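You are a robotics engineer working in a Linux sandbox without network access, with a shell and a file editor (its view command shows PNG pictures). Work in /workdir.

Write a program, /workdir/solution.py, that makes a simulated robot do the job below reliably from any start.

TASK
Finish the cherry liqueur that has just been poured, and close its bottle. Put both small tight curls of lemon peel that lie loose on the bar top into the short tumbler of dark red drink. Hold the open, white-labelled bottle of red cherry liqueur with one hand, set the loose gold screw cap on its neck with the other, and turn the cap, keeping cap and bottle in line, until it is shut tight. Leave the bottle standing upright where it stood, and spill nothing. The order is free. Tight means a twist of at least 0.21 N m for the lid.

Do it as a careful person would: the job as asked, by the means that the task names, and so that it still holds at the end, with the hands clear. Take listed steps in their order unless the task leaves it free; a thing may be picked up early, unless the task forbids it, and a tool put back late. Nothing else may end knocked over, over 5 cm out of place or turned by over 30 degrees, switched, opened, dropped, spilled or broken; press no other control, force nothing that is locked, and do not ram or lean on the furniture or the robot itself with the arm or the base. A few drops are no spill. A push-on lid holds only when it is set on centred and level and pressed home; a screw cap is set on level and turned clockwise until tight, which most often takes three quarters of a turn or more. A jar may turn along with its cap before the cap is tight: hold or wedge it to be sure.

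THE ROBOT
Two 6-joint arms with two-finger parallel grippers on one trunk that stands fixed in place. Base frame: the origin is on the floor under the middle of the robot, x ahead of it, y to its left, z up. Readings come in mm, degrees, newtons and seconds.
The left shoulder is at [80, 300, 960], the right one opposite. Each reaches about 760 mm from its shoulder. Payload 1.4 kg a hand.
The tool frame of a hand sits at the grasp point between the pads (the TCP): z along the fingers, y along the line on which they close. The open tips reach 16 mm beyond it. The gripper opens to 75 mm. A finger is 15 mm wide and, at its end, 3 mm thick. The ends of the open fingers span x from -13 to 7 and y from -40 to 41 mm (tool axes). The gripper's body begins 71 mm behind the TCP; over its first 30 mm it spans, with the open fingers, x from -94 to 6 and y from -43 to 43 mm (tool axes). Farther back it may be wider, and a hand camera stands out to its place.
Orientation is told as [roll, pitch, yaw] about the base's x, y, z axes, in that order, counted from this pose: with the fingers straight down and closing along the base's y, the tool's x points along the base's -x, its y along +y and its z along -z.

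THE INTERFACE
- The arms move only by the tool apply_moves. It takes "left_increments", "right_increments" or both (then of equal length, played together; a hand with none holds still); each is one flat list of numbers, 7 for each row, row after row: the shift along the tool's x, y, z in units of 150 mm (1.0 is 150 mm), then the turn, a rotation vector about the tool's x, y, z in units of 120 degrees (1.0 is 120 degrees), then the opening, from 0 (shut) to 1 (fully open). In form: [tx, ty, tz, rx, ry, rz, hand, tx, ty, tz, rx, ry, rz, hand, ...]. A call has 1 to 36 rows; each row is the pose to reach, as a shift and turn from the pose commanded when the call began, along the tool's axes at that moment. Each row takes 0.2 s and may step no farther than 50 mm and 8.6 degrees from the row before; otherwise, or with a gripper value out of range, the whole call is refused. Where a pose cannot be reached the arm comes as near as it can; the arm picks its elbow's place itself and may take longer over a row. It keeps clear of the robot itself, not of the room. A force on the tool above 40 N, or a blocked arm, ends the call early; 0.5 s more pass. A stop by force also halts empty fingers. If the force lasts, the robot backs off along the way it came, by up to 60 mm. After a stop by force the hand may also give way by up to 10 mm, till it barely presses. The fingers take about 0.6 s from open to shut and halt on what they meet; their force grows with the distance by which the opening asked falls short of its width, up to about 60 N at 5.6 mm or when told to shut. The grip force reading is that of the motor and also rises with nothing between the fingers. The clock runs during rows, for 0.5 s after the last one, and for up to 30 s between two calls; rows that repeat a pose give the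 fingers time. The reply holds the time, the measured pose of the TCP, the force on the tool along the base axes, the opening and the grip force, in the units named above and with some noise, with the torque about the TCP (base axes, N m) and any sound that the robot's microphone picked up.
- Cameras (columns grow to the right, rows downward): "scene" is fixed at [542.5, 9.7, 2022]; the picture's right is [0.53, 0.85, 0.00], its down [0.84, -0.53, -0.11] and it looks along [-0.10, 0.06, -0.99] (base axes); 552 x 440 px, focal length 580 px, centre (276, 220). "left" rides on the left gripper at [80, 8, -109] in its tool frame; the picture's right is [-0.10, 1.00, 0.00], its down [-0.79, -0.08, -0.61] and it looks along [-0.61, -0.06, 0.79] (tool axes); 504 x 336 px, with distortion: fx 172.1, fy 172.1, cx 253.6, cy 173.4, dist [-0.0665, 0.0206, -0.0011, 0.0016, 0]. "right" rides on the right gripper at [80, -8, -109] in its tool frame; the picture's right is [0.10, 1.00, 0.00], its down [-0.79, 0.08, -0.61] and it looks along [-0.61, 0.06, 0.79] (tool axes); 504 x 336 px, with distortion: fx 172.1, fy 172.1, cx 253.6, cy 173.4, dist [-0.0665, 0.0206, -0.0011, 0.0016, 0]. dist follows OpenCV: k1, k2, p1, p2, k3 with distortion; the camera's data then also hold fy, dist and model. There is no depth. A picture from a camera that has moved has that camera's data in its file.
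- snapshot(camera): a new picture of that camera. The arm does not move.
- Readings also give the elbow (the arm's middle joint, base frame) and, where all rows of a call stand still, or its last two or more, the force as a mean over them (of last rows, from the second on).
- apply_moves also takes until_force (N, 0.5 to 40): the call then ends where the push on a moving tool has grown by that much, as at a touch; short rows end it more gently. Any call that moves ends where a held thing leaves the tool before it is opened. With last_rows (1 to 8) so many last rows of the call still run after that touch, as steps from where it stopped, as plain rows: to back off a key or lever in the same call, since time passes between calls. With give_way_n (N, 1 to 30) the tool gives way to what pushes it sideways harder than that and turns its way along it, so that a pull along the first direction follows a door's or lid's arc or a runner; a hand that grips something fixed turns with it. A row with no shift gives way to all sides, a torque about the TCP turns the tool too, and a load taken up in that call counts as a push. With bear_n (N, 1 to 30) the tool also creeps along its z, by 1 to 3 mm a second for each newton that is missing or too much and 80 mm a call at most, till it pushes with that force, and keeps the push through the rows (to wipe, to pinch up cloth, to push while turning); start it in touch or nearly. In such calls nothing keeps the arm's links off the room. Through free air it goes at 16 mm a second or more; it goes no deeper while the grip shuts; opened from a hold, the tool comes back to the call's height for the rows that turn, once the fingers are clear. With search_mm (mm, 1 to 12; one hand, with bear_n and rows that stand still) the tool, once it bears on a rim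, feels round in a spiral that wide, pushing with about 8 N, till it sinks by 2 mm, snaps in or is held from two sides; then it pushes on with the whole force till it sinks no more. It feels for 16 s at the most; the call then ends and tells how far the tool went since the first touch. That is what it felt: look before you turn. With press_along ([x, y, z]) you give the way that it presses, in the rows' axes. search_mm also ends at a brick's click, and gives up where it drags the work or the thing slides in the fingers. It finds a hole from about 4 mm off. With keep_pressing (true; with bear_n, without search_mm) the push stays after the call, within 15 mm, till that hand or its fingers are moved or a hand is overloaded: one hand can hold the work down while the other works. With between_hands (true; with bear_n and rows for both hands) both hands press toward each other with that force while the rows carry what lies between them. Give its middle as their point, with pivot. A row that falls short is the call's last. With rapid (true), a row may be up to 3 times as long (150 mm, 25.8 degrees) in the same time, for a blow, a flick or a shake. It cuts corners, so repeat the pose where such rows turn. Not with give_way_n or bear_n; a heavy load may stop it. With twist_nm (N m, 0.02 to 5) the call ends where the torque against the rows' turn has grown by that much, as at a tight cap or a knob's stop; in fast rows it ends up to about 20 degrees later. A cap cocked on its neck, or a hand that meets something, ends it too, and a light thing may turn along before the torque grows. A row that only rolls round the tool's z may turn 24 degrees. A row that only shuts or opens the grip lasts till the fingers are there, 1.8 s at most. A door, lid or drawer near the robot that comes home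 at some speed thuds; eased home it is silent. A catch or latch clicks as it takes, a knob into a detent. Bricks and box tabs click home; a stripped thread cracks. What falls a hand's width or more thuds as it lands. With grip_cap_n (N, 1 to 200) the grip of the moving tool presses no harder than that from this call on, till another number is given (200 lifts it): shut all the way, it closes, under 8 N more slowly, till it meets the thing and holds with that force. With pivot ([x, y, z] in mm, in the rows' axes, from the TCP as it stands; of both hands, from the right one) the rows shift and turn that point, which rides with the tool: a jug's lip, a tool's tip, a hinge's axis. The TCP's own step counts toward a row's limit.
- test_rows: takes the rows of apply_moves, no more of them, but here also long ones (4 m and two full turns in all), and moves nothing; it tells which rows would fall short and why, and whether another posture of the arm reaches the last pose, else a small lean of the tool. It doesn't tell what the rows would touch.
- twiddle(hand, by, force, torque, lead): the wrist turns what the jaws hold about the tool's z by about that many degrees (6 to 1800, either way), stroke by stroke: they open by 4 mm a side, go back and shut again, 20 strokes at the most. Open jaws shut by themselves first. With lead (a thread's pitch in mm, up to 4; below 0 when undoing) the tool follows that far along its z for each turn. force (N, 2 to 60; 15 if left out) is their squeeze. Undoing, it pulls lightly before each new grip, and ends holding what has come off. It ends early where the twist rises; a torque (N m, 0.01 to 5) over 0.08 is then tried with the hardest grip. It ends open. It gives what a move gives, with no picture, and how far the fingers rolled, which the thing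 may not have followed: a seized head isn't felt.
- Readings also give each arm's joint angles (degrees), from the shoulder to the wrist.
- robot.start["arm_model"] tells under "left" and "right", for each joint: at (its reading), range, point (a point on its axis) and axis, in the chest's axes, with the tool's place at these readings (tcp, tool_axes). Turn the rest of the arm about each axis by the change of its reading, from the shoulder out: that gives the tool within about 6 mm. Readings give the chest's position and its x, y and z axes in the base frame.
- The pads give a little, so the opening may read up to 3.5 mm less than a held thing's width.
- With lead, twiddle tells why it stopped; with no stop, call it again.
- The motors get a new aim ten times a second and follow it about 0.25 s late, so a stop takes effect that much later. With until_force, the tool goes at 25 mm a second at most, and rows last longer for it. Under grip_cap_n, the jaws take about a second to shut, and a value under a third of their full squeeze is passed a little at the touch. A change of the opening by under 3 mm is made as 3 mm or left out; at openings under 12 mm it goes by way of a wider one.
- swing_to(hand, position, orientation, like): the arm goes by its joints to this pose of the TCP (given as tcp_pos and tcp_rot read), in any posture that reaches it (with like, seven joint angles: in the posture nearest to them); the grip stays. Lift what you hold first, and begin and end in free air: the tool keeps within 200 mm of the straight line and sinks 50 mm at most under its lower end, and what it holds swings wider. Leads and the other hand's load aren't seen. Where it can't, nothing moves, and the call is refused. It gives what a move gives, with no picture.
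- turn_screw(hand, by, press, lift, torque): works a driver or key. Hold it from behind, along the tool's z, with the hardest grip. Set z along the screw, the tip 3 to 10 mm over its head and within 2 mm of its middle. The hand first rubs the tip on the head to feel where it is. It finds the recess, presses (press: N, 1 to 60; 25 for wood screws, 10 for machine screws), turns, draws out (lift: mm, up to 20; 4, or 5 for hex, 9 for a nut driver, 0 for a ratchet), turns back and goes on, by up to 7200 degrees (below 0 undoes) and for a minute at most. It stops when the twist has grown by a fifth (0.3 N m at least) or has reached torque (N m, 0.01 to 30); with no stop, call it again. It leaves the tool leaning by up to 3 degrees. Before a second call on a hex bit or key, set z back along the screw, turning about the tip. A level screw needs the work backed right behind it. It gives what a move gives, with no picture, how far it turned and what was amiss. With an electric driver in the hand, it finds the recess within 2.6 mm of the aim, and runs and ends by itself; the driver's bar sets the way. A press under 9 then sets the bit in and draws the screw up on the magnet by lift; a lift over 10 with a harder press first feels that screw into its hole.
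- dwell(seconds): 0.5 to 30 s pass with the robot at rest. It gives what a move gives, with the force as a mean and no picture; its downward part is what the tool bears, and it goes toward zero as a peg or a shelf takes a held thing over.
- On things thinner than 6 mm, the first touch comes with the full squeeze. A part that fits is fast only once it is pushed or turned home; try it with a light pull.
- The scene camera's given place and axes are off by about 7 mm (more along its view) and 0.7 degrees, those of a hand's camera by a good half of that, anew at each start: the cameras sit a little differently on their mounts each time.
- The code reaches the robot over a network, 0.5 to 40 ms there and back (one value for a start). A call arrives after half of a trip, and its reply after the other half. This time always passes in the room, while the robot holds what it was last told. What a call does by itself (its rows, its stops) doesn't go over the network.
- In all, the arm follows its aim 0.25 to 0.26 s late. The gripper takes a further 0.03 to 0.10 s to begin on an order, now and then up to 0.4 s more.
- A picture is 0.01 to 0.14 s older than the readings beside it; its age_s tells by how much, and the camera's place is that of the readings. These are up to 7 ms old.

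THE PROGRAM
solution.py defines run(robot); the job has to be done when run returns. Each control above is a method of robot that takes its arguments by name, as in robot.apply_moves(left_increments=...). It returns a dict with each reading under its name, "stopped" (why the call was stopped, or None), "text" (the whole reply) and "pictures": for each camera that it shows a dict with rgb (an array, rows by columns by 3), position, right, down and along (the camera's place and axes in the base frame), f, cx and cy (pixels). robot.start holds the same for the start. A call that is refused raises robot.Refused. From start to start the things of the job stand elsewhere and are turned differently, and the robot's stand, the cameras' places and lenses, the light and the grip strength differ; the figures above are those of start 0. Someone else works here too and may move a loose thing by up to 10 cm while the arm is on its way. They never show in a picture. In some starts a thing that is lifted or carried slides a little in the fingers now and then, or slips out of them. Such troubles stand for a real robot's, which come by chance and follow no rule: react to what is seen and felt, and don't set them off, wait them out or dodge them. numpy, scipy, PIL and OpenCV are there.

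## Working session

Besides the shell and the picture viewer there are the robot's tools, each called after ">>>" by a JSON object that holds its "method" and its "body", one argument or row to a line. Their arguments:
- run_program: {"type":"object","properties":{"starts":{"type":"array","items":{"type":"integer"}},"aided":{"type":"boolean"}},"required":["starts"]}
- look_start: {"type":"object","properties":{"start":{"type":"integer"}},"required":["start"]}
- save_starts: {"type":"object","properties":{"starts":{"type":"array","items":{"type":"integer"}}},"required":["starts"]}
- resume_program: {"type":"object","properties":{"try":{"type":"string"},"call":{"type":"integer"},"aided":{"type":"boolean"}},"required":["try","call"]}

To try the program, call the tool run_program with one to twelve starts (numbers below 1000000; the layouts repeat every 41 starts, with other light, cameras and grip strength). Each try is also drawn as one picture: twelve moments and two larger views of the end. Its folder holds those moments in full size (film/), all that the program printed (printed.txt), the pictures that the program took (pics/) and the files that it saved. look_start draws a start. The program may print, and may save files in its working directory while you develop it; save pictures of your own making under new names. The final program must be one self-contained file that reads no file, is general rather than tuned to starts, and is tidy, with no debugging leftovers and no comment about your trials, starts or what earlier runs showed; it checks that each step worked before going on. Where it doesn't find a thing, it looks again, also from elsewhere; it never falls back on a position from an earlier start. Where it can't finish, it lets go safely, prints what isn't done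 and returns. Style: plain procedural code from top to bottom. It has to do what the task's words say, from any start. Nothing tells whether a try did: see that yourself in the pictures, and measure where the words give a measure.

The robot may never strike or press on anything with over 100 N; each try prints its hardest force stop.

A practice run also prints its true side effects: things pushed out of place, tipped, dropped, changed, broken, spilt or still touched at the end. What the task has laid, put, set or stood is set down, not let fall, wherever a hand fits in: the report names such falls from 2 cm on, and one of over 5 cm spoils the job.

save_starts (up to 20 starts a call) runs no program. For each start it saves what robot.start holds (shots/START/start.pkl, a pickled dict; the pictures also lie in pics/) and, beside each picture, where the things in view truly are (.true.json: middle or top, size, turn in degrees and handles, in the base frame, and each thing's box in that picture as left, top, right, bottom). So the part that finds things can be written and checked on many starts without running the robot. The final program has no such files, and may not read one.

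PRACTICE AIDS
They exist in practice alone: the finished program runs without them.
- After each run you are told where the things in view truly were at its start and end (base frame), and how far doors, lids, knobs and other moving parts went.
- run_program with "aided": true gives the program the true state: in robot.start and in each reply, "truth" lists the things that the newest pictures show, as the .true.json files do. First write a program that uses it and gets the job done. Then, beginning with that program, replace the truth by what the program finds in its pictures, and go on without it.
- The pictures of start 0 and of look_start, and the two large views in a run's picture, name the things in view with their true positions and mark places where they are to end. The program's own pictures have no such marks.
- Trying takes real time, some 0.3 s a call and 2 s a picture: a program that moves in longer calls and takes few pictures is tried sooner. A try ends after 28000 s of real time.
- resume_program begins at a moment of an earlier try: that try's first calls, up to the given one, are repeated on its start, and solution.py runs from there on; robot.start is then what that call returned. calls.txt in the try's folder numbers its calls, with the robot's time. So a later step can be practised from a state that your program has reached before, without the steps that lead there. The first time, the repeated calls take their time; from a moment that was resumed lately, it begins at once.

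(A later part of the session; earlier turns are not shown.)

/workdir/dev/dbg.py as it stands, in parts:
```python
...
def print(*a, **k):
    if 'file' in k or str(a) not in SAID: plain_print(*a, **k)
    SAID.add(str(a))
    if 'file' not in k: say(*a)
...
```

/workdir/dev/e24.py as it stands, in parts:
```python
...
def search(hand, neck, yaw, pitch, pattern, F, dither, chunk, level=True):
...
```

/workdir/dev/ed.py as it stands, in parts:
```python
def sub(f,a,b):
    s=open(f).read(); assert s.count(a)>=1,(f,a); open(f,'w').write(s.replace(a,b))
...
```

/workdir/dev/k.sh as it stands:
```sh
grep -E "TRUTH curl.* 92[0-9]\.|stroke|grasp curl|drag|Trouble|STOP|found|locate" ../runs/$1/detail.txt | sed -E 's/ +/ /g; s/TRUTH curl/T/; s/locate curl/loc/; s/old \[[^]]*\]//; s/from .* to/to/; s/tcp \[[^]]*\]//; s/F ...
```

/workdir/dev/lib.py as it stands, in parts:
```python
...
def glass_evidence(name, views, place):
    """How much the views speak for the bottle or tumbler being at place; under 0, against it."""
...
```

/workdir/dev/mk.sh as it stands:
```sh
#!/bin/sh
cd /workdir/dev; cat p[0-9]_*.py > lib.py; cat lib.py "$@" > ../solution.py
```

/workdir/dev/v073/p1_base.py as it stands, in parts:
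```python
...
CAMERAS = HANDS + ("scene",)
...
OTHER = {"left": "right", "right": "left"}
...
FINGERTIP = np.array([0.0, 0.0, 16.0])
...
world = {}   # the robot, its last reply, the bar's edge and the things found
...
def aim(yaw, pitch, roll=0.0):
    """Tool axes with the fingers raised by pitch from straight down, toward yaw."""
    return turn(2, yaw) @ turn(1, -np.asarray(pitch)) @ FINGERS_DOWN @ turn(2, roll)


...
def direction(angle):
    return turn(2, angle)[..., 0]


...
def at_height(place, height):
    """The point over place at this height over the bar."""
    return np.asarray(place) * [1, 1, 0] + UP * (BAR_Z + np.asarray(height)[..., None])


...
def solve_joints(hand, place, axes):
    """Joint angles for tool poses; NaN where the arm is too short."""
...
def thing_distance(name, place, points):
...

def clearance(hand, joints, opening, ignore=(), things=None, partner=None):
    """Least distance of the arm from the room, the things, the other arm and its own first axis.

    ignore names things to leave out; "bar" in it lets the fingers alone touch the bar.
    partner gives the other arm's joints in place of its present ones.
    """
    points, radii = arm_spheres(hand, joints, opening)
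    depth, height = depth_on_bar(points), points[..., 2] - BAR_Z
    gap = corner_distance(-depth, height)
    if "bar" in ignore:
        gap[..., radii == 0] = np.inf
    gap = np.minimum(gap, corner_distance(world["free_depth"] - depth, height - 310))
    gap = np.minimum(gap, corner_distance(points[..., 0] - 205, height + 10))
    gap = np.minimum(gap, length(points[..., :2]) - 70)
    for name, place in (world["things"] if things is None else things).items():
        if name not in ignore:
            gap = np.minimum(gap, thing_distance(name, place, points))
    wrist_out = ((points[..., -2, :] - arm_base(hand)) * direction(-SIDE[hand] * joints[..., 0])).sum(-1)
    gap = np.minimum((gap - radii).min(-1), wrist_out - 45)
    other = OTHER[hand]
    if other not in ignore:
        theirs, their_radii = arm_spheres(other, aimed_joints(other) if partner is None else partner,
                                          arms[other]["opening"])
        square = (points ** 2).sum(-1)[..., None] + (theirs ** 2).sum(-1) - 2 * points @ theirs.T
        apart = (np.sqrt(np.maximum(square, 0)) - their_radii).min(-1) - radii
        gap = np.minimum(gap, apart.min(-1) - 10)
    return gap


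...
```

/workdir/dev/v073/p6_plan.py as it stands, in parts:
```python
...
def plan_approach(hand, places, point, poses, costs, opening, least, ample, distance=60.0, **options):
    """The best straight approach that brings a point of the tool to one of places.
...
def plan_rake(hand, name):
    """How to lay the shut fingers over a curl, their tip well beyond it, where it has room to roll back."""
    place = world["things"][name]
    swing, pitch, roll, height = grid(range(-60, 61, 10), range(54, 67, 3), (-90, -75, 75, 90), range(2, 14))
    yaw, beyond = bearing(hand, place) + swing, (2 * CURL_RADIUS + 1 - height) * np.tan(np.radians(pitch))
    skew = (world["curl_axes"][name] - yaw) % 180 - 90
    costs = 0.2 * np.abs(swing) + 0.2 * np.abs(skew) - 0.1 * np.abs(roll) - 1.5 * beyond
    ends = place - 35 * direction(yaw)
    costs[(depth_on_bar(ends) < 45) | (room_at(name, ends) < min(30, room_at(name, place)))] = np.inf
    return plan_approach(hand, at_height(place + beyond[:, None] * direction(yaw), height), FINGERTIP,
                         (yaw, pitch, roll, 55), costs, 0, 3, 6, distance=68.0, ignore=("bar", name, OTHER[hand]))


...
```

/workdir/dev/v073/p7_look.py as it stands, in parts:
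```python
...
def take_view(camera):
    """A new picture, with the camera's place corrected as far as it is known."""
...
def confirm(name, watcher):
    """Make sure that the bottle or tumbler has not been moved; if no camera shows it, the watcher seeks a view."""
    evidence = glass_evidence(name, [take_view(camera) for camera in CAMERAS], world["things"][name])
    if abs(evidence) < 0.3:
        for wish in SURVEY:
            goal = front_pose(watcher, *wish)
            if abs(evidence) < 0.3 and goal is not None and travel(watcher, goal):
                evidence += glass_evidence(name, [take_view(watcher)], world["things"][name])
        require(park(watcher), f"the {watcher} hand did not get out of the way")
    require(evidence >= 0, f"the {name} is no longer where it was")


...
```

```bash
cd /workdir/dev; cat > t83.py <<'E'
import glob,re,ast,numpy as np
rows={'bottle':[], 'tumbler':[]}; w={'bottle':[], 'tumbler':[]}
for f in sorted(glob.glob('../runs/0[5-7]*/detail.txt')):
    for l in open(f):
        m=re.search(r"evidence (\w+) (\[.*\])",l)
        if m:
            v=[float(x) for x in ast.literal_eval(m.group(2))]
            (rows if len(v)==3 else w)[m.group(1)].append((v,f.split('/')[2]))
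for n in rows:
    a=np.array([r[0] for r in rows[n]]); print(n,len(a))
    for i,c in enumerate(('left','right','scene')):
        x=a[:,i]; x=x[x!=0]; print('  ',c,len(x),np.percentile(x,[0,2,10,50,90]).round(2))
    print('  low', [(r[1],r[0]) for r in rows[n] if min(r[0])<-0.05][:40])
    x=np.array([r[0][0] for r in w[n]]); print('  watcher',len(x),(x==0).sum(),np.sort(x[x!=0])[:12])
E
python3 t83.py; cat t82.py
```

```text
bottle 123
   left 19 [0.35 0.52 0.82 1.02 1.19]
   right 22 [0.8  0.88 1.05 1.15 1.29]
   scene 94 [-0.51 -0.49  0.36  0.84  1.22]
  low [('074_start620', [0.0, 0.0, -0.49]), ('074_start620', [0.0, 0.0, -0.51]), ('074_start620', [0.0, 0.0, -0.46]), ('074_start620', [0.0, 0.0, -0.38]), ('074_start620', [0.0, 0.0, -0.49]), ('074_start620', [0.0, 0.0, -0.27]), ('074_start620', [0.0, 0.0, -0.24]), ('074_start620', [0.0, 0.0, -0.07])]
  watcher 23 1 [0.15 0.26 0.32 0.63 1.01 1.01 1.06 1.07 1.1  1.14 1.16 1.16]
tumbler 172
   left 64 [0.37 0.62 0.78 1.07 1.23]
   right 14 [-0.08 -0.01  0.22  0.56  1.  ]
   scene 64 [0.13 0.17 0.3  0.62 1.17]
  low [('050_start303', [1.2, -0.08, 0.0])]
  watcher 185 112 [0.36 0.43 0.46 0.48 0.5  0.51 0.55 0.58 0.61 0.61 0.63 0.67]
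from t77 import *
for lay in sorted(S):
    load(lay)
    for name in loose_curls():
        p=plan_curl(name); pl=world['things'][name]
        if p is not NO_PLAN:
            arms[p['hand']]['opening']=50
            if not has_view(p['hand'],p['path'][0],name): print(lay,name,'no view; look',plan_look(p['hand'],name,p['yaw']))
        if is_handy(name): continue
        s='%d %s %s ax %d '%(lay,name,pl[:2].round(),world['curl_axes'][name])
        for k in range(8):
            r=cheapest([plan_rake(h,name) for h in HANDS])
            if r is NO_PLAN: s+=' norake'; break
            arms[r['hand']]['opening']=0
            start,axes=tool_pose(r['hand'],r['path'][-1]); place=world['things'][name]
            rolled=(start+axes@FINGERTIP-place)@direction(r['yaw'])-4
            s+=' |%s%d skew %d view %d'%(r['hand'][0],rolled,(world['curl_axes'][name]-r['yaw'])%180-90,has_view(r['hand'],r['path'][0],name))
            world['things'][name]=place-rolled*direction(r['yaw'])
            if is_handy(name): s+=' HANDY depth %.0f'%depth_on_bar(world['things'][name]); break
        print(s,flush=True); world['things'][name]=pl
    name='cap'
    for pitch in (25,35,45):
        p=plan_pinch('left','cap',world['things']['cap'],[pitch]); arms['left']['opening']=54
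        if p is not NO_PLAN and not has_view('left',p['path'][0],'cap'): print(lay,'cap pitch',pitch,'no view')
```

```bash
cd /workdir/dev; sh mk.sh; python3 t82.py > o1.txt 2>&1; python3 - <<'E'
from ed import *
sub('p7_look.py','''    """Make sure that the bottle or tumbler has not been moved; if no camera shows it, the watcher seeks a view."""
    evidence = glass_evidence(name, [take_view(camera) for camera in CAMERAS], world["things"][name])
    if abs(evidence) < 0.3:
''','''    """Make sure that the bottle or tumbler has not been moved; in doubt, the watcher seeks a better view."""
    evidence = max(-0.1, glass_evidence(name, [take_view(camera) for camera in CAMERAS], world["things"][name]))
    if evidence < 0.3:
''')
sub('p1_base.py','def clearance(hand, joints, opening, ignore=(), things=None, partner=None):','def clearance(hand, joints, opening, ignore=(), things=None, partner=None, berth=0.0):')
sub('p1_base.py','''    partner gives the other arm's joints in place of its present ones.
''','''    partner gives the other arm's joints in place of its present ones; berth widens the things.
''')
sub('p1_base.py','gap = np.minimum(gap, thing_distance(name, place, points))','gap = np.minimum(gap, thing_distance(name, place, points) - berth)')
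sub('p6_plan.py','''    return plan_approach(hand, at_height(place + beyond[:, None] * direction(yaw), height), FINGERTIP,
                         (yaw, pitch, roll, 55), costs, 0, 3, 6, distance=68.0, ignore=("bar", name, OTHER[hand]))
''','''    tips, axes = at_height(place + beyond[:, None] * direction(yaw), height), aim(yaw, pitch, roll)
    finish = solve_joints(hand, tips - (beyond - 4)[:, None] * (direction(yaw) + axes[..., 2]) - axes @ FINGERTIP, axes)
    options = {"ignore": ("bar", name, OTHER[hand]), "berth": 10}
    costs[~(clearance(hand, finish, 0, **options) >= 3)] = np.inf
    return plan_approach(hand, tips, FINGERTIP, (yaw, pitch, roll, 55), costs, 0, 3, 6, distance=68.0, **options)
''')
E
sh mk.sh; python3 lint.py; python3 t82.py > o2.txt 2>&1; cat o1.txt; echo; diff o1.txt o2.txt
```

```text
unused function run
undefined set()
long [] lines 1831
4 curl 1 no view; look [ 14.6  41.5  46.3  74.8  58.8 -58.7]
6 curl 1 [608.  62.] ax 125  |r23 skew -17 view 1 |r21 skew -17 view 1 HANDY depth 99
11 curl 2 no view; look [43.  45.  47.  33.1 97.3  5.1]
11 curl 2 [581. 140.] ax 65  |l25 skew -8 view 1 HANDY depth 81
13 curl 1 [ 707. -269.] ax 75  |r25 skew -7 view 1 |r25 skew -7 view 1 |r25 skew -8 view 1 HANDY depth 107
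19 curl 2 [ 787. -208.] ax 120  |r16 skew -7 view 1 |r23 skew -6 view 1 |r25 skew 24 view 1 |r25 skew 14 view 1 |r25 skew 4 view 1 HANDY depth 158
22 curl 2 [575. -54.] ax 175  |r25 skew 59 view 0 HANDY depth 74
29 curl 1 [586.   0.] ax 70  |l25 skew 49 view 1 HANDY depth 149
30 curl 2 [498. 158.] ax 20  |l15 skew -10 view 1 |l19 skew -22 view 1 HANDY depth 96
32 curl 1 no view; look [ 7.2 34.  60.7 50.2 94.3  6.1]
38 curl 1 [ 689. -225.] ax 130  |r25 skew 3 view 1 HANDY depth 190

2c2
< 6 curl 1 [608.  62.] ax 125  |r23 skew -17 view 1 |r21 skew -17 view 1 HANDY depth 99
---
> 6 curl 1 [608.  62.] ax 125  |r1 skew -17 view 1 |r2 skew -17 view 1 |r5 skew -17 view 1 norake
5,7c5,7
< 13 curl 1 [ 707. -269.] ax 75  |r25 skew -7 view 1 |r25 skew -7 view 1 |r25 skew -8 view 1 HANDY depth 107
< 19 curl 2 [ 787. -208.] ax 120  |r16 skew -7 view 1 |r23 skew -6 view 1 |r25 skew 24 view 1 |r25 skew 14 view 1 |r25 skew 4 view 1 HANDY depth 158
< 22 curl 2 [575. -54.] ax 175  |r25 skew 59 view 0 HANDY depth 74
---
> 13 curl 1 [ 707. -269.] ax 75  |r25 skew -7 view 1 |r25 skew -17 view 1 |r25 skew -17 view 1 HANDY depth 106
> 19 curl 2 [ 787. -208.] ax 120  |r11 skew -7 view 1 |r18 skew -6 view 1 |r25 skew -5 view 1 |r23 skew 25 view 1 |r23 skew 5 view 1 |r25 skew 5 view 1 HANDY depth 150
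> 22 curl 2 [575. -54.] ax 175  norake
9c9
< 30 curl 2 [498. 158.] ax 20  |l15 skew -10 view 1 |l19 skew -22 view 1 HANDY depth 96
---
> 30 curl 2 [498. 158.] ax 20  |l1 skew -10 view 1 |l1 skew -10 view 1 |l1 skew -10 view 1 |l1 skew -11 view 1 |l1 skew -11 view 1 |l2 skew -11 view 1 |l9 skew -21 view 1 HANDY depth 105
```

```bash
cd /workdir/dev; python3 - <<'E'
from ed import *
sub('p6_plan.py','"berth": 10}','"berth": 6}')
sub('p6_plan.py','''    costs[~(clearance(hand, finish, 0, **options) >= 3)] = np.inf
''','''    costs[(beyond < 14) | ~(clearance(hand, finish, 0, **options) >= 3)] = np.inf
''')
E
sh mk.sh; python3 lint.py; python3 t82.py > o2.txt 2>&1; diff o1.txt o2.txt; cat t77.py | head -30; sh k.sh 072_start522; grep -n "" ../runs/073_start621/calls.txt | sed -n 50,75p | tr '\n' ' '
```

```text
unused function run
undefined set()
long [] lines 1831
2c2
< 6 curl 1 [608.  62.] ax 125  |r23 skew -17 view 1 |r21 skew -17 view 1 HANDY depth 99
---
> 6 curl 1 [608.  62.] ax 125  norake
6,7c6,7
< 19 curl 2 [ 787. -208.] ax 120  |r16 skew -7 view 1 |r23 skew -6 view 1 |r25 skew 24 view 1 |r25 skew 14 view 1 |r25 skew 4 view 1 HANDY depth 158
< 22 curl 2 [575. -54.] ax 175  |r25 skew 59 view 0 HANDY depth 74
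---
> 19 curl 2 [ 787. -208.] ax 120  |r11 skew -7 view 1 |r20 skew -6 view 1 |r25 skew 4 view 1 |r25 skew 4 view 1 |r23 skew 5 view 1 |r25 skew 16 view 1 |r25 skew 6 view 1 HANDY depth 122
> 22 curl 2 [575. -54.] ax 175  |r23 skew 59 view 0 HANDY depth 76
9c9
< 30 curl 2 [498. 158.] ax 20  |l15 skew -10 view 1 |l19 skew -22 view 1 HANDY depth 96
---
> 30 curl 2 [498. 158.] ax 20  norake
from logs import *
S=pickle.load(open('states.pkl','rb'))
def load(lay):
    a,w=pickle.loads(S[lay][1]);arms.clear();arms.update(a);world.clear();world.update(w)
    for h in HANDS:
        arms[h].update(load=None,source=None,way_out=None,setbacks=[],opening=75.)
    for h in HANDS:
        g=front_pose(h,-60,130,10,25,0,depth=-150); arms[h]['command']=g-arms[h]['offset']
def rel(p,name): return (world['curl_axes'][name]-heading(aim(p['yaw'],p['pitch'],p['roll'])[:,1]))%180
if __name__=='__main__':
  for lay in sorted(S):
    load(lay)
    for name in loose_curls():
        p=plan_curl(name); pl=world['things'][name]
        if p is not NO_PLAN and 'spot' not in p and abs(rel(p,name)-95)<22: continue
        s='%d %s %s ax %d '%(lay,name,pl[:2].round(),world['curl_axes'][name])
        if p is NO_PLAN: s+='none'
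        else: s+='%s%s r %.0f cost %.0f rel %.0f pitch %d roll %d'%('RELAY ' if 'spot' in p else '',p['hand'],length((pl-arm_base(p['hand']))[:2]),p['cost'],rel(p,name),p['pitch'],p['roll'])
        print(s)
        s='     '
        for k in range(8):
            r=cheapest([plan_rake(h,name) for h in HANDS])
            if r is NO_PLAN: s+=' norake'; break
            start,axes=tool_pose(r['hand'],r['path'][-1]); place=world['things'][name]
            rolled=(start+axes@FINGERTIP-place)@direction(r['yaw'])-4
            world['things'][name]=place-1.2*rolled*direction(r['yaw'])
            p=plan_curl(name)
            s+=' |%s%d skew %d'%(r['hand'][0],rolled,(world['curl_axes'][name]-r['yaw'])%180-90)+(' c%.0f'%p['cost'])
            if p is not NO_PLAN and 'spot' not in p and abs(rel(p,name)-95)<22: s+=' ACROSS depth %.0f'%depth_on_bar(world['things'][name]); break
        print(s,flush=True); world['things'][name]=pl
T [ 612. -98. 928. -145. 166.] T [ 492. 154. 928. -162. 166.] [36 58] found {'bottle': [2.0, 1.0], 'tumbler': [-1.0, -0.0], 'cap': [7.0, -0.0], 'curl 1': [-3.0, -2.0], 'curl 2': [8.0, 3.0]} capped Fal
err [-1.5 -1.9]  axis 35.0 err [-1.2 -0.5]  axis 35.0 [48 95] grasp curl 1 right w 15.4   rel 88 pitch 45
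err [-0.9 -1.9]  axis 15.0 [68 148] stroke left skew -15 to [481.6 168.7] depth 101
T [ 483. 165. 928. -162. 176.] err [ 0.9 -2.3]  axis 5.0 [77 179] stroke left skew -36 to [471.5 177.1] depth 91
T [ 470. 171. 928. -163. 166.] err [-1.2 -3.6]  axis 15.0 [88 218] stroke left skew -36 to [450.6 182.3] depth 70
T [ 451. 181. 928. -153. 108.] err [ 2.5 -3.8]  axis 70.0 [97 243] stroke left skew 19 to [435.2 191.9] depth 55
T [ 418. 181. 928. -135. 41.] err [-1.3 2.4]  axis 40.0 err [-0.6 -2.1]  axis 45.0 [111 278] grasp curl 2 left w 32.5   rel 29 pitch 45
[111 278] drag False None 45.0
[155 370] found {'bottle': [3.0, -2.0], 'tumbler': [-1.0, -0.0], 'cap': [10.0, -0.0]} capped False
50:50 92.6 s apply_moves 51:51 96.2 s apply_moves 52:52 99.7 s apply_moves 53:53 103.3 s apply_moves 54:54 104.7 s apply_moves 55:55 106.5 s apply_moves 56:56 108.6 s apply_moves 57:57 109.3 s apply_moves 58:58 113.3 s apply_moves 59:59 114.2 s apply_moves 60:60 117.4 s apply_moves 61:61 117.5 s snapshot 62:62 120.9 s apply_moves 63:63 120.9 s snapshot 64:64 124.1 s apply_moves 65:65 124.1 s snapshot 66:66 127.3 s apply_moves 67:67 127.3 s snapshot 68:68 130.2 s apply_moves 69:69 130.2 s snapshot 70:70 132.8 s apply_moves 71:71 132.8 s snapshot 72:72 136.3 s apply_moves 73:73 139.4 s apply_moves 74:74 139.4 s snapshot 75:75 142.8 s apply_moves 
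```

View /workdir/runs/073_start621/film.png

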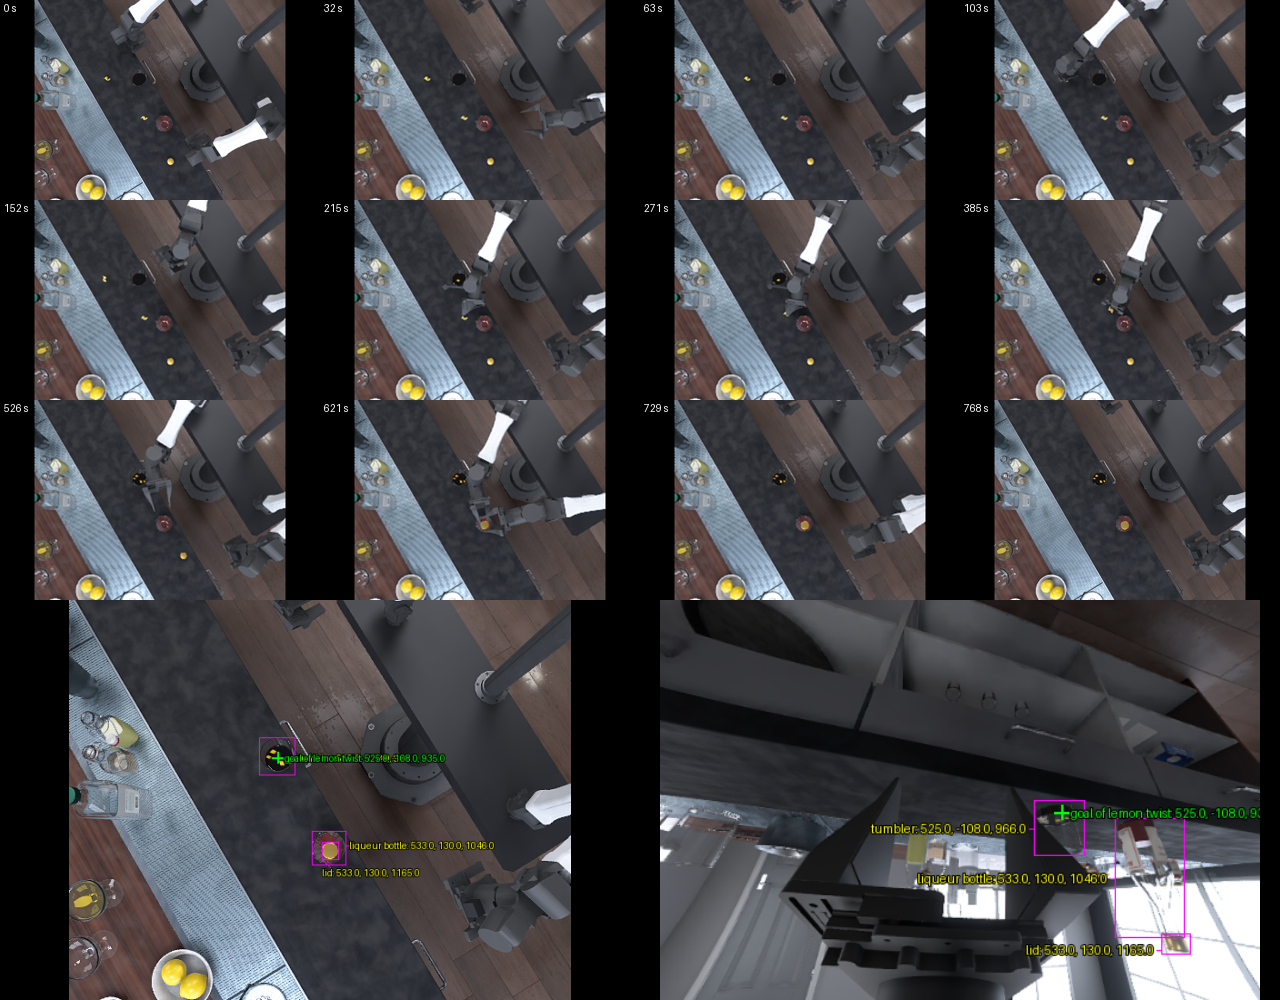

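```bash
cd /workdir/dev; cat c27.py; sh mk.sh dbg.py c27.py
```

```text
plain_undone = undone
def undone():
    return {k: v for k, v in plain_undone().items() if k is add_curls}
```

>>> {"method": "run_program", "body": {
  "starts": [662,703,744,785,645,686,727,768,634,637],
  "aided": true
}}

```text
start 662: the program ran to its end; ended at 285 s after 143 calls; force stops 0; side effects: none; picture: runs/075_start662/film.png
truly, at the start (base frame, mm): lemon twist middle [660.0, -199.0, 928.0], turned 117.0 degrees; tumbler middle [527.0, -108.0, 966.0], turned -19.0 degrees; lemon twist middle [603.0, 60.0, 928.0], turned -57.0 degrees; liqueur bottle middle [533.0, 129.0, 1046.0], turned 54.0 degrees; lid middle [600.0, 300.0, 931.0], turned 90.0 degrees; middle bar drawer middle [653.0, -150.0, 771.0], slid to 0.0 (shut 0.0, open 320.0); left bar drawer middle [653.0, 540.0, 771.0], slid to 0.0 (shut 0.0, open 320.0); lemon juice bottle middle [820.0, -356.0, 1014.0], turned 100.0 degrees; lemon juice bottle stopper middle [821.0, -320.0, 1029.0], turned to -157.3 degrees (shut 0.0, open 180.0)
truly, at the end (base frame, mm): tumbler middle [527.0, -108.0, 966.0], turned -19.0 degrees; liqueur bottle middle [533.0, 129.0, 1046.0], turned 54.0 degrees; lid middle [600.0, 300.0, 931.0], turned 90.0 degrees
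truly, parts that move: middle bar drawer slides from 0 (shut) to 320 (open) mm: 0 at the start, 0 to 0 on the way, 0 at the end; left bar drawer slides from 0 (shut) to 320 (open) mm: 0 at the start, 0 to 0 on the way, 0 at the end; lemon juice bottle stopper turns from 0 (shut) to 180 (open) degrees: -157.3 at the start, -157.3 to -157.3 on the way, -157.3 at the end; lemon juice bottle bail turns from 0 (shut) to 170 (open) degrees: 168.1 at the start, 168.1 to 168.1 on the way, 168.1 at the end; lemon juice bottle lever turns from 0 (shut) to 135 (open) degrees: 24.3 at the start, 24.3 to 24.3 on the way, 24.3 at the end; honey syrup bottle lever turns from 0 (shut) to 135 (open) degrees: 25 at the start, 25 to 25 on the way, 25 at the end; honey syrup bottle bail turns from 0 (shut) to 170 (open) degrees: 160.2 at the start, 160.2 to 160.2 on the way, 160.2 at the end; honey syrup bottle stopper turns from 0 (shut) to 180 (open) degrees: -63.8 at the start, -63.8 to -63.8 on the way, -63.8 at the end
Done.

start 703: the program ran to its end; ended at 296 s after 146 calls; force stops 0; side effects: none; picture: runs/075_start703/film.png
truly, at the start (base frame, mm): lemon twist middle [660.0, -199.0, 928.0], turned 117.0 degrees; tumbler middle [527.0, -108.0, 966.0], turned -19.0 degrees; lemon twist middle [603.0, 60.0, 928.0], turned -57.0 degrees; liqueur bottle middle [533.0, 129.0, 1046.0], turned 54.0 degrees; lid middle [600.0, 300.0, 931.0], turned 90.0 degrees; middle bar drawer middle [653.0, -150.0, 771.0], slid to 0.0 (shut 0.0, open 320.0); left bar drawer middle [653.0, 540.0, 771.0], slid to 0.0 (shut 0.0, open 320.0); lemon juice bottle middle [820.0, -356.0, 1014.0], turned 100.0 degrees; lemon juice bottle stopper middle [821.0,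 -320.0, 1029.0], turned to -157.3 degrees (shut 0.0, open 180.0)
truly, at the end (base frame, mm): tumbler middle [527.0, -108.0, 966.0], turned -19.0 degrees; liqueur bottle middle [533.0, 129.0, 1046.0], turned 54.0 degrees; lid middle [600.0, 300.0, 931.0], turned 90.0 degrees
truly, parts that move: middle bar drawer slides from 0 (shut) to 320 (open) mm: 0 at the start, 0 to 0 on the way, 0 at the end; left bar drawer slides from 0 (shut) to 320 (open) mm: 0 at the start, 0 to 0 on the way, 0 at the end; lemon juice bottle stopper turns from 0 (shut) to 180 (open) degrees: -157.3 at the start, -157.3 to -157.3 on the way, -157.3 at the end; empty swing-top bottle lever turns from 0 (shut) to 135 (open) degrees: -0 at the start, -0 to -0 on the way, -0 at the end; lemon juice bottle bail turns from 0 (shut) to 170 (open) degrees: 168.1 at the start, 168.1 to 168.1 on the way, 168.1 at the end; lemon juice bottle lever turns from 0 (shut) to 135 (open) degrees: 24.3 at the start, 24.3 to 24.3 on the way, 24.3 at the end; honey syrup bottle lever turns from 0 (shut) to 135 (open) degrees: 25 at the start, 25 to 25 on the way, 25 at the end; honey syrup bottle bail turns from 0 (shut) to 170 (open) degrees: 160.2 at the start, 160.2 to 160.2 on the way, 160.2 at the end
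Done.

start 744: the program ran to its end; ended at 414 s after 201 calls; force stops 0; side effects: none; picture: runs/075_start744/film.png
truly, at the start (base frame, mm): lemon twist middle [660.0, -199.0, 928.0], turned 117.0 degrees; tumbler middle [527.0, -108.0, 966.0], turned -19.0 degrees; lemon twist middle [603.0, 60.0, 928.0], turned -57.0 degrees; liqueur bottle middle [533.0, 129.0, 1046.0], turned 54.0 degrees; lid middle [600.0, 300.0, 931.0], turned 90.0 degrees; middle bar drawer middle [653.0, -150.0, 771.0], slid to 0.0 (shut 0.0, open 320.0); left bar drawer middle [653.0, 540.0, 771.0], slid to 0.0 (shut 0.0, open 320.0); lemon juice bottle middle [820.0, -356.0, 1014.0], turned 100.0 degrees; lemon juice bottle stopper middle [821.0, -320.0, 1029.0], turned to -157.3 degrees (shut 0.0, open 180.0)
truly, at the end (base frame, mm): tumbler middle [527.0, -108.0, 966.0], turned -19.0 degrees; liqueur bottle middle [533.0, 129.0, 1046.0], turned 54.0 degrees; lid middle [600.0, 300.0, 931.0], turned 90.0 degrees
truly, parts that move: middle bar drawer slides from 0 (shut) to 320 (open) mm: 0 at the start, 0 to 0 on the way, 0 at the end; left bar drawer slides from 0 (shut) to 320 (open) mm: 0 at the start, 0 to 0 on the way, 0 at the end; lemon juice bottle stopper turns from 0 (shut) to 180 (open) degrees: -157.3 at the start, -157.3 to -157.3 on the way, -157.3 at the end; empty swing-top bottle lever turns from 0 (shut) to 135 (open) degrees: -0 at the start, -0 to -0 on the way, -0 at the end; lemon juice bottle bail turns from 0 (shut) to 170 (open) degrees: 168.1 at the start, 168.1 to 168.1 on the way, 168.1 at the end; lemon juice bottle lever turns from 0 (shut) to 135 (open) degrees: 24.3 at the start, 24.3 to 24.3 on the way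, 24.3 at the end; honey syrup bottle lever turns from 0 (shut) to 135 (open) degrees: 25 at the start, 25 to 25 on the way, 25 at the end; honey syrup bottle bail turns from 0 (shut) to 170 (open) degrees: 160.2 at the start, 160.2 to 160.2 on the way, 160.2 at the end
Trouble: the fingers missed the curl 1
Done.

start 785: the program ran to its end; ended at 269 s after 135 calls; force stops 0; side effects: none; picture: runs/075_start785/film.png
truly, at the start (base frame, mm): lemon twist middle [660.0, -199.0, 928.0], turned 117.0 degrees; tumbler middle [527.0, -108.0, 966.0], turned -19.0 degrees; lemon twist middle [603.0, 60.0, 928.0], turned -57.0 degrees; liqueur bottle middle [533.0, 129.0, 1046.0], turned 54.0 degrees; lid middle [600.0, 300.0, 931.0], turned 90.0 degrees; middle bar drawer middle [653.0, -150.0, 771.0], slid to 0.0 (shut 0.0, open 320.0); left bar drawer middle [653.0, 540.0, 771.0], slid to 0.0 (shut 0.0, open 320.0); lemon juice bottle middle [820.0, -356.0, 1014.0], turned 100.0 degrees; lemon juice bottle stopper middle [821.0, -320.0, 1029.0], turned to -157.3 degrees (shut 0.0, open 180.0)
truly, at the end (base frame, mm): tumbler middle [527.0, -108.0, 966.0], turned -19.0 degrees; liqueur bottle middle [533.0, 129.0, 1046.0], turned 54.0 degrees; lid middle [600.0, 300.0, 931.0], turned 90.0 degrees
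truly, parts that move: middle bar drawer slides from 0 (shut) to 320 (open) mm: 0 at the start, 0 to 0 on the way, 0 at the end; left bar drawer slides from 0 (shut) to 320 (open) mm: 0 at the start, 0 to 0 on the way, 0 at the end; lemon juice bottle stopper turns from 0 (shut) to 180 (open) degrees: -157.3 at the start, -157.3 to -157.3 on the way, -157.3 at the end; empty swing-top bottle lever turns from 0 (shut) to 135 (open) degrees: -0 at the start, -0 to -0 on the way, -0 at the end; lemon juice bottle lever turns from 0 (shut) to 135 (open) degrees: 24.3 at the start, 24.3 to 24.3 on the way, 24.3 at the end; lemon juice bottle bail turns from 0 (shut) to 170 (open) degrees: 168.1 at the start, 168.1 to 168.1 on the way, 168.1 at the end; honey syrup bottle lever turns from 0 (shut) to 135 (open) degrees: 25 at the start, 25 to 25 on the way, 25 at the end; honey syrup bottle bail turns from 0 (shut) to 170 (open) degrees: 160.2 at the start, 160.2 to 160.2 on the way, 160.2 at the end
Done.

start 645: the program ran to its end; ended at 223 s after 110 calls; force stops 0; side effects: none; picture: runs/075_start645/film.png
truly, at the start (base frame, mm): lemon twist middle [612.0, -98.0, 928.0], turned -145.0 degrees; tumbler middle [500.0, -72.0, 966.0], turned -142.0 degrees; lemon twist middle [492.0, 153.0, 928.0], turned -162.0 degrees; liqueur bottle middle [428.0, 136.0, 1046.0], turned 95.0 degrees; lid middle [500.0, 250.0, 931.0], turned 90.0 degrees; middle bar drawer middle [553.0, -200.0, 771.0], slid to 0.0 (shut 0.0, open 320.0); left bar drawer middle [553.0, 490.0, 771.0], slid to 0.0 (shut 0.0, open 320.0); lemon juice bottle middle [720.0, -406.0, 1014.0], turned 100.0 degrees
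truly, at the end (base frame, mm): tumbler middle [500.0, -72.0, 966.0], turned -141.0 degrees; lemon twist middle [518.0, -80.0, 940.0], turned -73.0 degrees; liqueur bottle middle [428.0, 135.0, 1046.0], turned 93.0 degrees; lid middle [500.0, 250.0, 931.0], turned 90.0 degrees; left bar drawer middle [553.0, 490.0, 771.0], slid to 0.0 (shut 0.0, open 320.0)
truly, parts that move: middle bar drawer slides from 0 (shut) to 320 (open) mm: 0 at the start, 0 to 0 on the way, 0 at the end; left bar drawer slides from 0 (shut) to 320 (open) mm: 0 at the start, 0 to 0 on the way, 0 at the end; lemon juice bottle stopper turns from 0 (shut) to 180 (open) degrees: -157.3 at the start, -157.3 to -157.3 on the way, -157.3 at the end; lemon juice bottle lever turns from 0 (shut) to 135 (open) degrees: 24.3 at the start, 24.3 to 24.3 on the way, 24.3 at the end; lemon juice bottle bail turns from 0 (shut) to 170 (open) degrees: 168.1 at the start, 168.1 to 168.1 on the way, 168.1 at the end; honey syrup bottle stopper turns from 0 (shut) to 180 (open) degrees: -63.8 at the start, -63.8 to -63.8 on the way, -63.8 at the end; honey syrup bottle lever turns from 0 (shut) to 135 (open) degrees: 25 at the start, 25 to 25 on the way, 25 at the end; honey syrup bottle bail turns from 0 (shut) to 170 (open) degrees: 160.2 at the start, 160.2 to 160.2 on the way, 160.2 at the end
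Done.

start 686: the program ran to its end; ended at 509 s after 244 calls; force stops 0; side effects: none; picture: runs/075_start686/film.png
truly, at the start (base frame, mm): lemon twist middle [612.0, -98.0, 928.0], turned -145.0 degrees; tumbler middle [500.0, -72.0, 966.0], turned -142.0 degrees; lemon twist middle [492.0, 154.0, 928.0], turned -162.0 degrees; liqueur bottle middle [428.0, 136.0, 1046.0], turned 95.0 degrees; lid middle [500.0, 250.0, 931.0], turned 90.0 degrees; middle bar drawer middle [553.0, -200.0, 771.0], slid to 0.0 (shut 0.0, open 320.0); left bar drawer middle [553.0, 490.0, 771.0], slid to 0.0 (shut 0.0, open 320.0); lemon juice bottle middle [720.0, -406.0, 1014.0], turned 100.0 degrees; lemon juice bottle stopper middle [721.0, -370.0, 1029.0], turned to -157.3 degrees (shut 0.0, open 180.0)
truly, at the end (base frame, mm): tumbler middle [500.0, -72.0, 966.0], turned -141.0 degrees; lemon twist middle [504.0, -72.0, 963.0], turned 138.0 degrees; liqueur bottle middle [429.0, 135.0, 1046.0], turned 92.0 degrees; lid middle [497.0, -77.0, 944.0], turned 174.0 degrees; left bar drawer middle [553.0, 490.0, 771.0], slid to 0.0 (shut 0.0, open 320.0)
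truly, parts that move: middle bar drawer slides from 0 (shut) to 320 (open) mm: 0 at the start, 0 to 0 on the way, 0 at the end; left bar drawer slides from 0 (shut) to 320 (open) mm: 0 at the start, 0 to 0 on the way, 0 at the end; lemon juice bottle stopper turns from 0 (shut) to 180 (open) degrees: -157.3 at the start, -157.3 to -157.3 on the way, -157.3 at the end; lemon juice bottle lever turns from 0 (shut) to 135 (open) degrees: 24.3 at the start, 24.3 to 24.3 on the way, 24.3 at the end; lemon juice bottle bail turns from 0 (shut) to 170 (open) degrees: 168.1 at the start, 168.1 to 168.1 on the way, 168.1 at the end; honey syrup bottle stopper turns from 0 (shut) to 180 (open) degrees: -63.8 at the start, -63.8 to -63.8 on the way, -63.8 at the end; honey syrup bottle lever turns from 0 (shut) to 135 (open) degrees: 25 at the start, 25 to 25 on the way, 25 at the end; empty swing-top bottle lever turns from 0 (shut) to 135 (open) degrees: -0 at the start, -0 to -0 on the way, -0 at the end
Trouble: the curl 2 slipped out of the fingers
Done.

start 727: the program ran to its end; ended at 390 s after 193 calls; force stops 0; side effects: none; picture: runs/075_start727/film.png
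truly, at the start (base frame, mm): lemon twist middle [612.0, -98.0, 928.0], turned -145.0 degrees; tumbler middle [500.0, -72.0, 966.0], turned -142.0 degrees; lemon twist middle [492.0, 154.0, 928.0], turned -162.0 degrees; liqueur bottle middle [428.0, 136.0, 1046.0], turned 95.0 degrees; lid middle [500.0, 250.0, 931.0], turned 90.0 degrees; middle bar drawer middle [553.0, -200.0, 771.0], slid to 0.0 (shut 0.0, open 320.0); left bar drawer middle [553.0, 490.0, 771.0], slid to 0.0 (shut 0.0, open 320.0); lemon juice bottle middle [720.0, -406.0, 1014.0], turned 100.0 degrees; lemon juice bottle stopper middle [721.0, -370.0, 1029.0], turned to -157.3 degrees (shut 0.0, open 180.0)
truly, at the end (base frame, mm): lemon twist middle [492.0, -62.0, 940.0], turned -149.0 degrees; tumbler middle [500.0, -72.0, 966.0], turned -141.0 degrees; lemon twist middle [514.0, -91.0, 940.0], turned -139.0 degrees; liqueur bottle middle [428.0, 136.0, 1046.0], turned 95.0 degrees; lid middle [500.0, 250.0, 931.0], turned 90.0 degrees; left bar drawer middle [553.0, 490.0, 771.0], slid to 0.0 (shut 0.0, open 320.0)
truly, parts that move: middle bar drawer slides from 0 (shut) to 320 (open) mm: 0 at the start, 0 to 0 on the way, 0 at the end; left bar drawer slides from 0 (shut) to 320 (open) mm: 0 at the start, 0 to 0 on the way, 0 at the end; lemon juice bottle stopper turns from 0 (shut) to 180 (open) degrees: -157.3 at the start, -157.3 to -157.3 on the way, -157.3 at the end; lemon juice bottle lever turns from 0 (shut) to 135 (open) degrees: 24.3 at the start, 24.3 to 24.3 on the way, 24.3 at the end; lemon juice bottle bail turns from 0 (shut) to 170 (open) degrees: 168.1 at the start, 168.1 to 168.1 on the way, 168.1 at the end; honey syrup bottle lever turns from 0 (shut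) to 135 (open) degrees: 25 at the start, 25 to 25 on the way, 25 at the end; honey syrup bottle stopper turns from 0 (shut) to 180 (open) degrees: -63.8 at the start, -63.8 to -63.8 on the way, -63.8 at the end; honey syrup bottle bail turns from 0 (shut) to 170 (open) degrees: 160.2 at the start, 160.2 to 160.2 on the way, 160.2 at the end
Trouble: the curl 2 slipped out of the fingers
Trouble: the curl 1 is out of reach
Done.

start 768: the program ran to its end; ended at 395 s after 184 calls; force stops 0; side effects: none; picture: runs/075_start768/film.png
truly, at the start (base frame, mm): lemon twist middle [612.0, -98.0, 928.0], turned -145.0 degrees; tumbler middle [500.0, -72.0, 966.0], turned -142.0 degrees; lemon twist middle [492.0, 154.0, 928.0], turned -162.0 degrees; liqueur bottle middle [428.0, 136.0, 1046.0], turned 95.0 degrees; lid middle [500.0, 250.0, 931.0], turned 90.0 degrees; middle bar drawer middle [553.0, -200.0, 771.0], slid to 0.0 (shut 0.0, open 320.0); left bar drawer middle [553.0, 490.0, 771.0], slid to 0.0 (shut 0.0, open 320.0); lemon juice bottle middle [720.0, -406.0, 1014.0], turned 100.0 degrees
truly, at the end (base frame, mm): lemon twist middle [486.0, -55.0, 940.0], turned -134.0 degrees; tumbler middle [500.0, -72.0, 966.0], turned -141.0 degrees; lemon twist middle [517.0, -82.0, 940.0], turned -101.0 degrees; liqueur bottle middle [430.0, 135.0, 1046.0], turned 91.0 degrees; lid middle [500.0, 250.0, 931.0], turned 90.0 degrees; left bar drawer middle [553.0, 490.0, 771.0], slid to 0.0 (shut 0.0, open 320.0); middle bar drawer middle [553.0, -200.0, 771.0], slid to 0.0 (shut 0.0, open 320.0)
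truly, parts that move: middle bar drawer slides from 0 (shut) to 320 (open) mm: 0 at the start, 0 to 0 on the way, 0 at the end; left bar drawer slides from 0 (shut) to 320 (open) mm: 0 at the start, 0 to 0 on the way, 0 at the end; lemon juice bottle stopper turns from 0 (shut) to 180 (open) degrees: -157.3 at the start, -157.3 to -157.3 on the way, -157.3 at the end; lemon juice bottle lever turns from 0 (shut) to 135 (open) degrees: 24.3 at the start, 24.3 to 24.3 on the way, 24.3 at the end; lemon juice bottle bail turns from 0 (shut) to 170 (open) degrees: 168.1 at the start, 168.1 to 168.1 on the way, 168.1 at the end; honey syrup bottle stopper turns from 0 (shut) to 180 (open) degrees: -63.8 at the start, -63.8 to -63.8 on the way, -63.8 at the end; honey syrup bottle lever turns from 0 (shut) to 135 (open) degrees: 25 at the start, 25 to 25 on the way, 25 at the end; empty swing-top bottle stopper turns from 0 (shut) to 180 (open) degrees: 0 at the start, 0 to 0 on the way, 0 at the end
Trouble: the left hand did not get through
Done.

start 634: the program ran to its end; ended at 564 s after 245 calls; force stops 0; side effects: none; picture: runs/075_start634/film.png
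truly, at the start (base frame, mm): lemon twist middle [789.0, -206.0, 928.0], turned 117.0 degrees; tumbler middle [722.0, -109.0, 966.0], turned -163.0 degrees; lemon twist middle [623.0, -185.0, 928.0], turned 25.0 degrees; liqueur bottle middle [615.0, 36.0, 1046.0], turned 105.0 degrees; lid middle [650.0, 200.0, 931.0], turned 90.0 degrees; middle bar drawer middle [703.0, -250.0, 771.0], slid to 0.0 (shut 0.0, open 320.0); left bar drawer middle [703.0, 440.0, 771.0], slid to 0.0 (shut 0.0, open 320.0)
truly, at the end (base frame, mm): lemon twist middle [725.0, -121.0, 941.0], turned 163.0 degrees; tumbler middle [722.0, -109.0, 966.0], turned -163.0 degrees; liqueur bottle middle [615.0, 36.0, 1046.0], turned 105.0 degrees; lid middle [650.0, 200.0, 931.0], turned 90.0 degrees; left bar drawer middle [703.0, 440.0, 771.0], slid to 0.0 (shut 0.0, open 320.0); middle bar drawer middle [703.0, -250.0, 771.0], slid to 0.0 (shut 0.0, open 320.0)
truly, parts that move: middle bar drawer slides from 0 (shut) to 320 (open) mm: 0 at the start, 0 to 0 on the way, 0 at the end; left bar drawer slides from 0 (shut) to 320 (open) mm: 0 at the start, 0 to 0 on the way, 0 at the end; empty swing-top bottle lever turns from 0 (shut) to 135 (open) degrees: -0 at the start, -0 to -0 on the way, -0 at the end; empty swing-top bottle stopper turns from 0 (shut) to 180 (open) degrees: 0 at the start, 0 to 0 on the way, 0 at the end; empty swing-top bottle bail turns from 0 (shut) to 170 (open) degrees: -0 at the start, -0 to -0 on the way, -0 at the end; lemon juice bottle stopper turns from 0 (shut) to 180 (open) degrees: -157.3 at the start, -157.3 to -157.3 on the way, -157.3 at the end; lemon juice bottle bail turns from 0 (shut) to 170 (open) degrees: 168.1 at the start, 168.1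 to 168.1 on the way, 168.1 at the end; lemon juice bottle lever turns from 0 (shut) to 135 (open) degrees: 24.3 at the start, 24.3 to 24.3 on the way, 24.3 at the end
Done.

start 637: the program ran to its end; ended at 270 s after 134 calls; force stops 0; side effects: none; picture: runs/075_start637/film.png
truly, at the start (base frame, mm): lemon twist middle [598.0, -195.0, 928.0], turned 126.0 degrees; tumbler middle [593.0, -107.0, 966.0], turned 89.0 degrees; lemon twist middle [575.0, -55.0, 928.0], turned -1.0 degrees; liqueur bottle middle [706.0, 22.0, 1046.0], turned -125.0 degrees; middle bar drawer middle [653.0, -200.0, 771.0], slid to 0.0 (shut 0.0, open 320.0); left bar drawer middle [653.0, 490.0, 771.0], slid to 0.0 (shut 0.0, open 320.0); lemon juice bottle middle [820.0, -406.0, 1014.0], turned 100.0 degrees
truly, at the end (base frame, mm): tumbler middle [593.0, -107.0, 966.0], turned 89.0 degrees; liqueur bottle middle [706.0, 22.0, 1046.0], turned -125.0 degrees; lid middle [600.0, 250.0, 931.0], turned 90.0 degrees; left bar drawer middle [653.0, 490.0, 771.0], slid to 0.0 (shut 0.0, open 320.0)
truly, parts that move: middle bar drawer slides from 0 (shut) to 320 (open) mm: 0 at the start, 0 to 0 on the way, 0 at the end; left bar drawer slides from 0 (shut) to 320 (open) mm: 0 at the start, 0 to 0 on the way, 0 at the end; empty swing-top bottle lever turns from 0 (shut) to 135 (open) degrees: -0 at the start, -0 to -0 on the way, -0 at the end; empty swing-top bottle bail turns from 0 (shut) to 170 (open) degrees: -0 at the start, -0 to -0 on the way, -0 at the end; empty swing-top bottle stopper turns from 0 (shut) to 180 (open) degrees: 0 at the start, 0 to 0 on the way, 0 at the end; lemon juice bottle bail turns from 0 (shut) to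 170 (open) degrees: 168.1 at the start, 168.1 to 168.1 on the way, 168.1 at the end; lemon juice bottle stopper turns from 0 (shut) to 180 (open) degrees: -157.3 at the start, -157.3 to -157.3 on the way, -157.3 at the end; lemon juice bottle lever turns from 0 (shut) to 135 (open) degrees: 24.3 at the start, 24.3 to 24.3 on the way, 24.3 at the end
Done.
```

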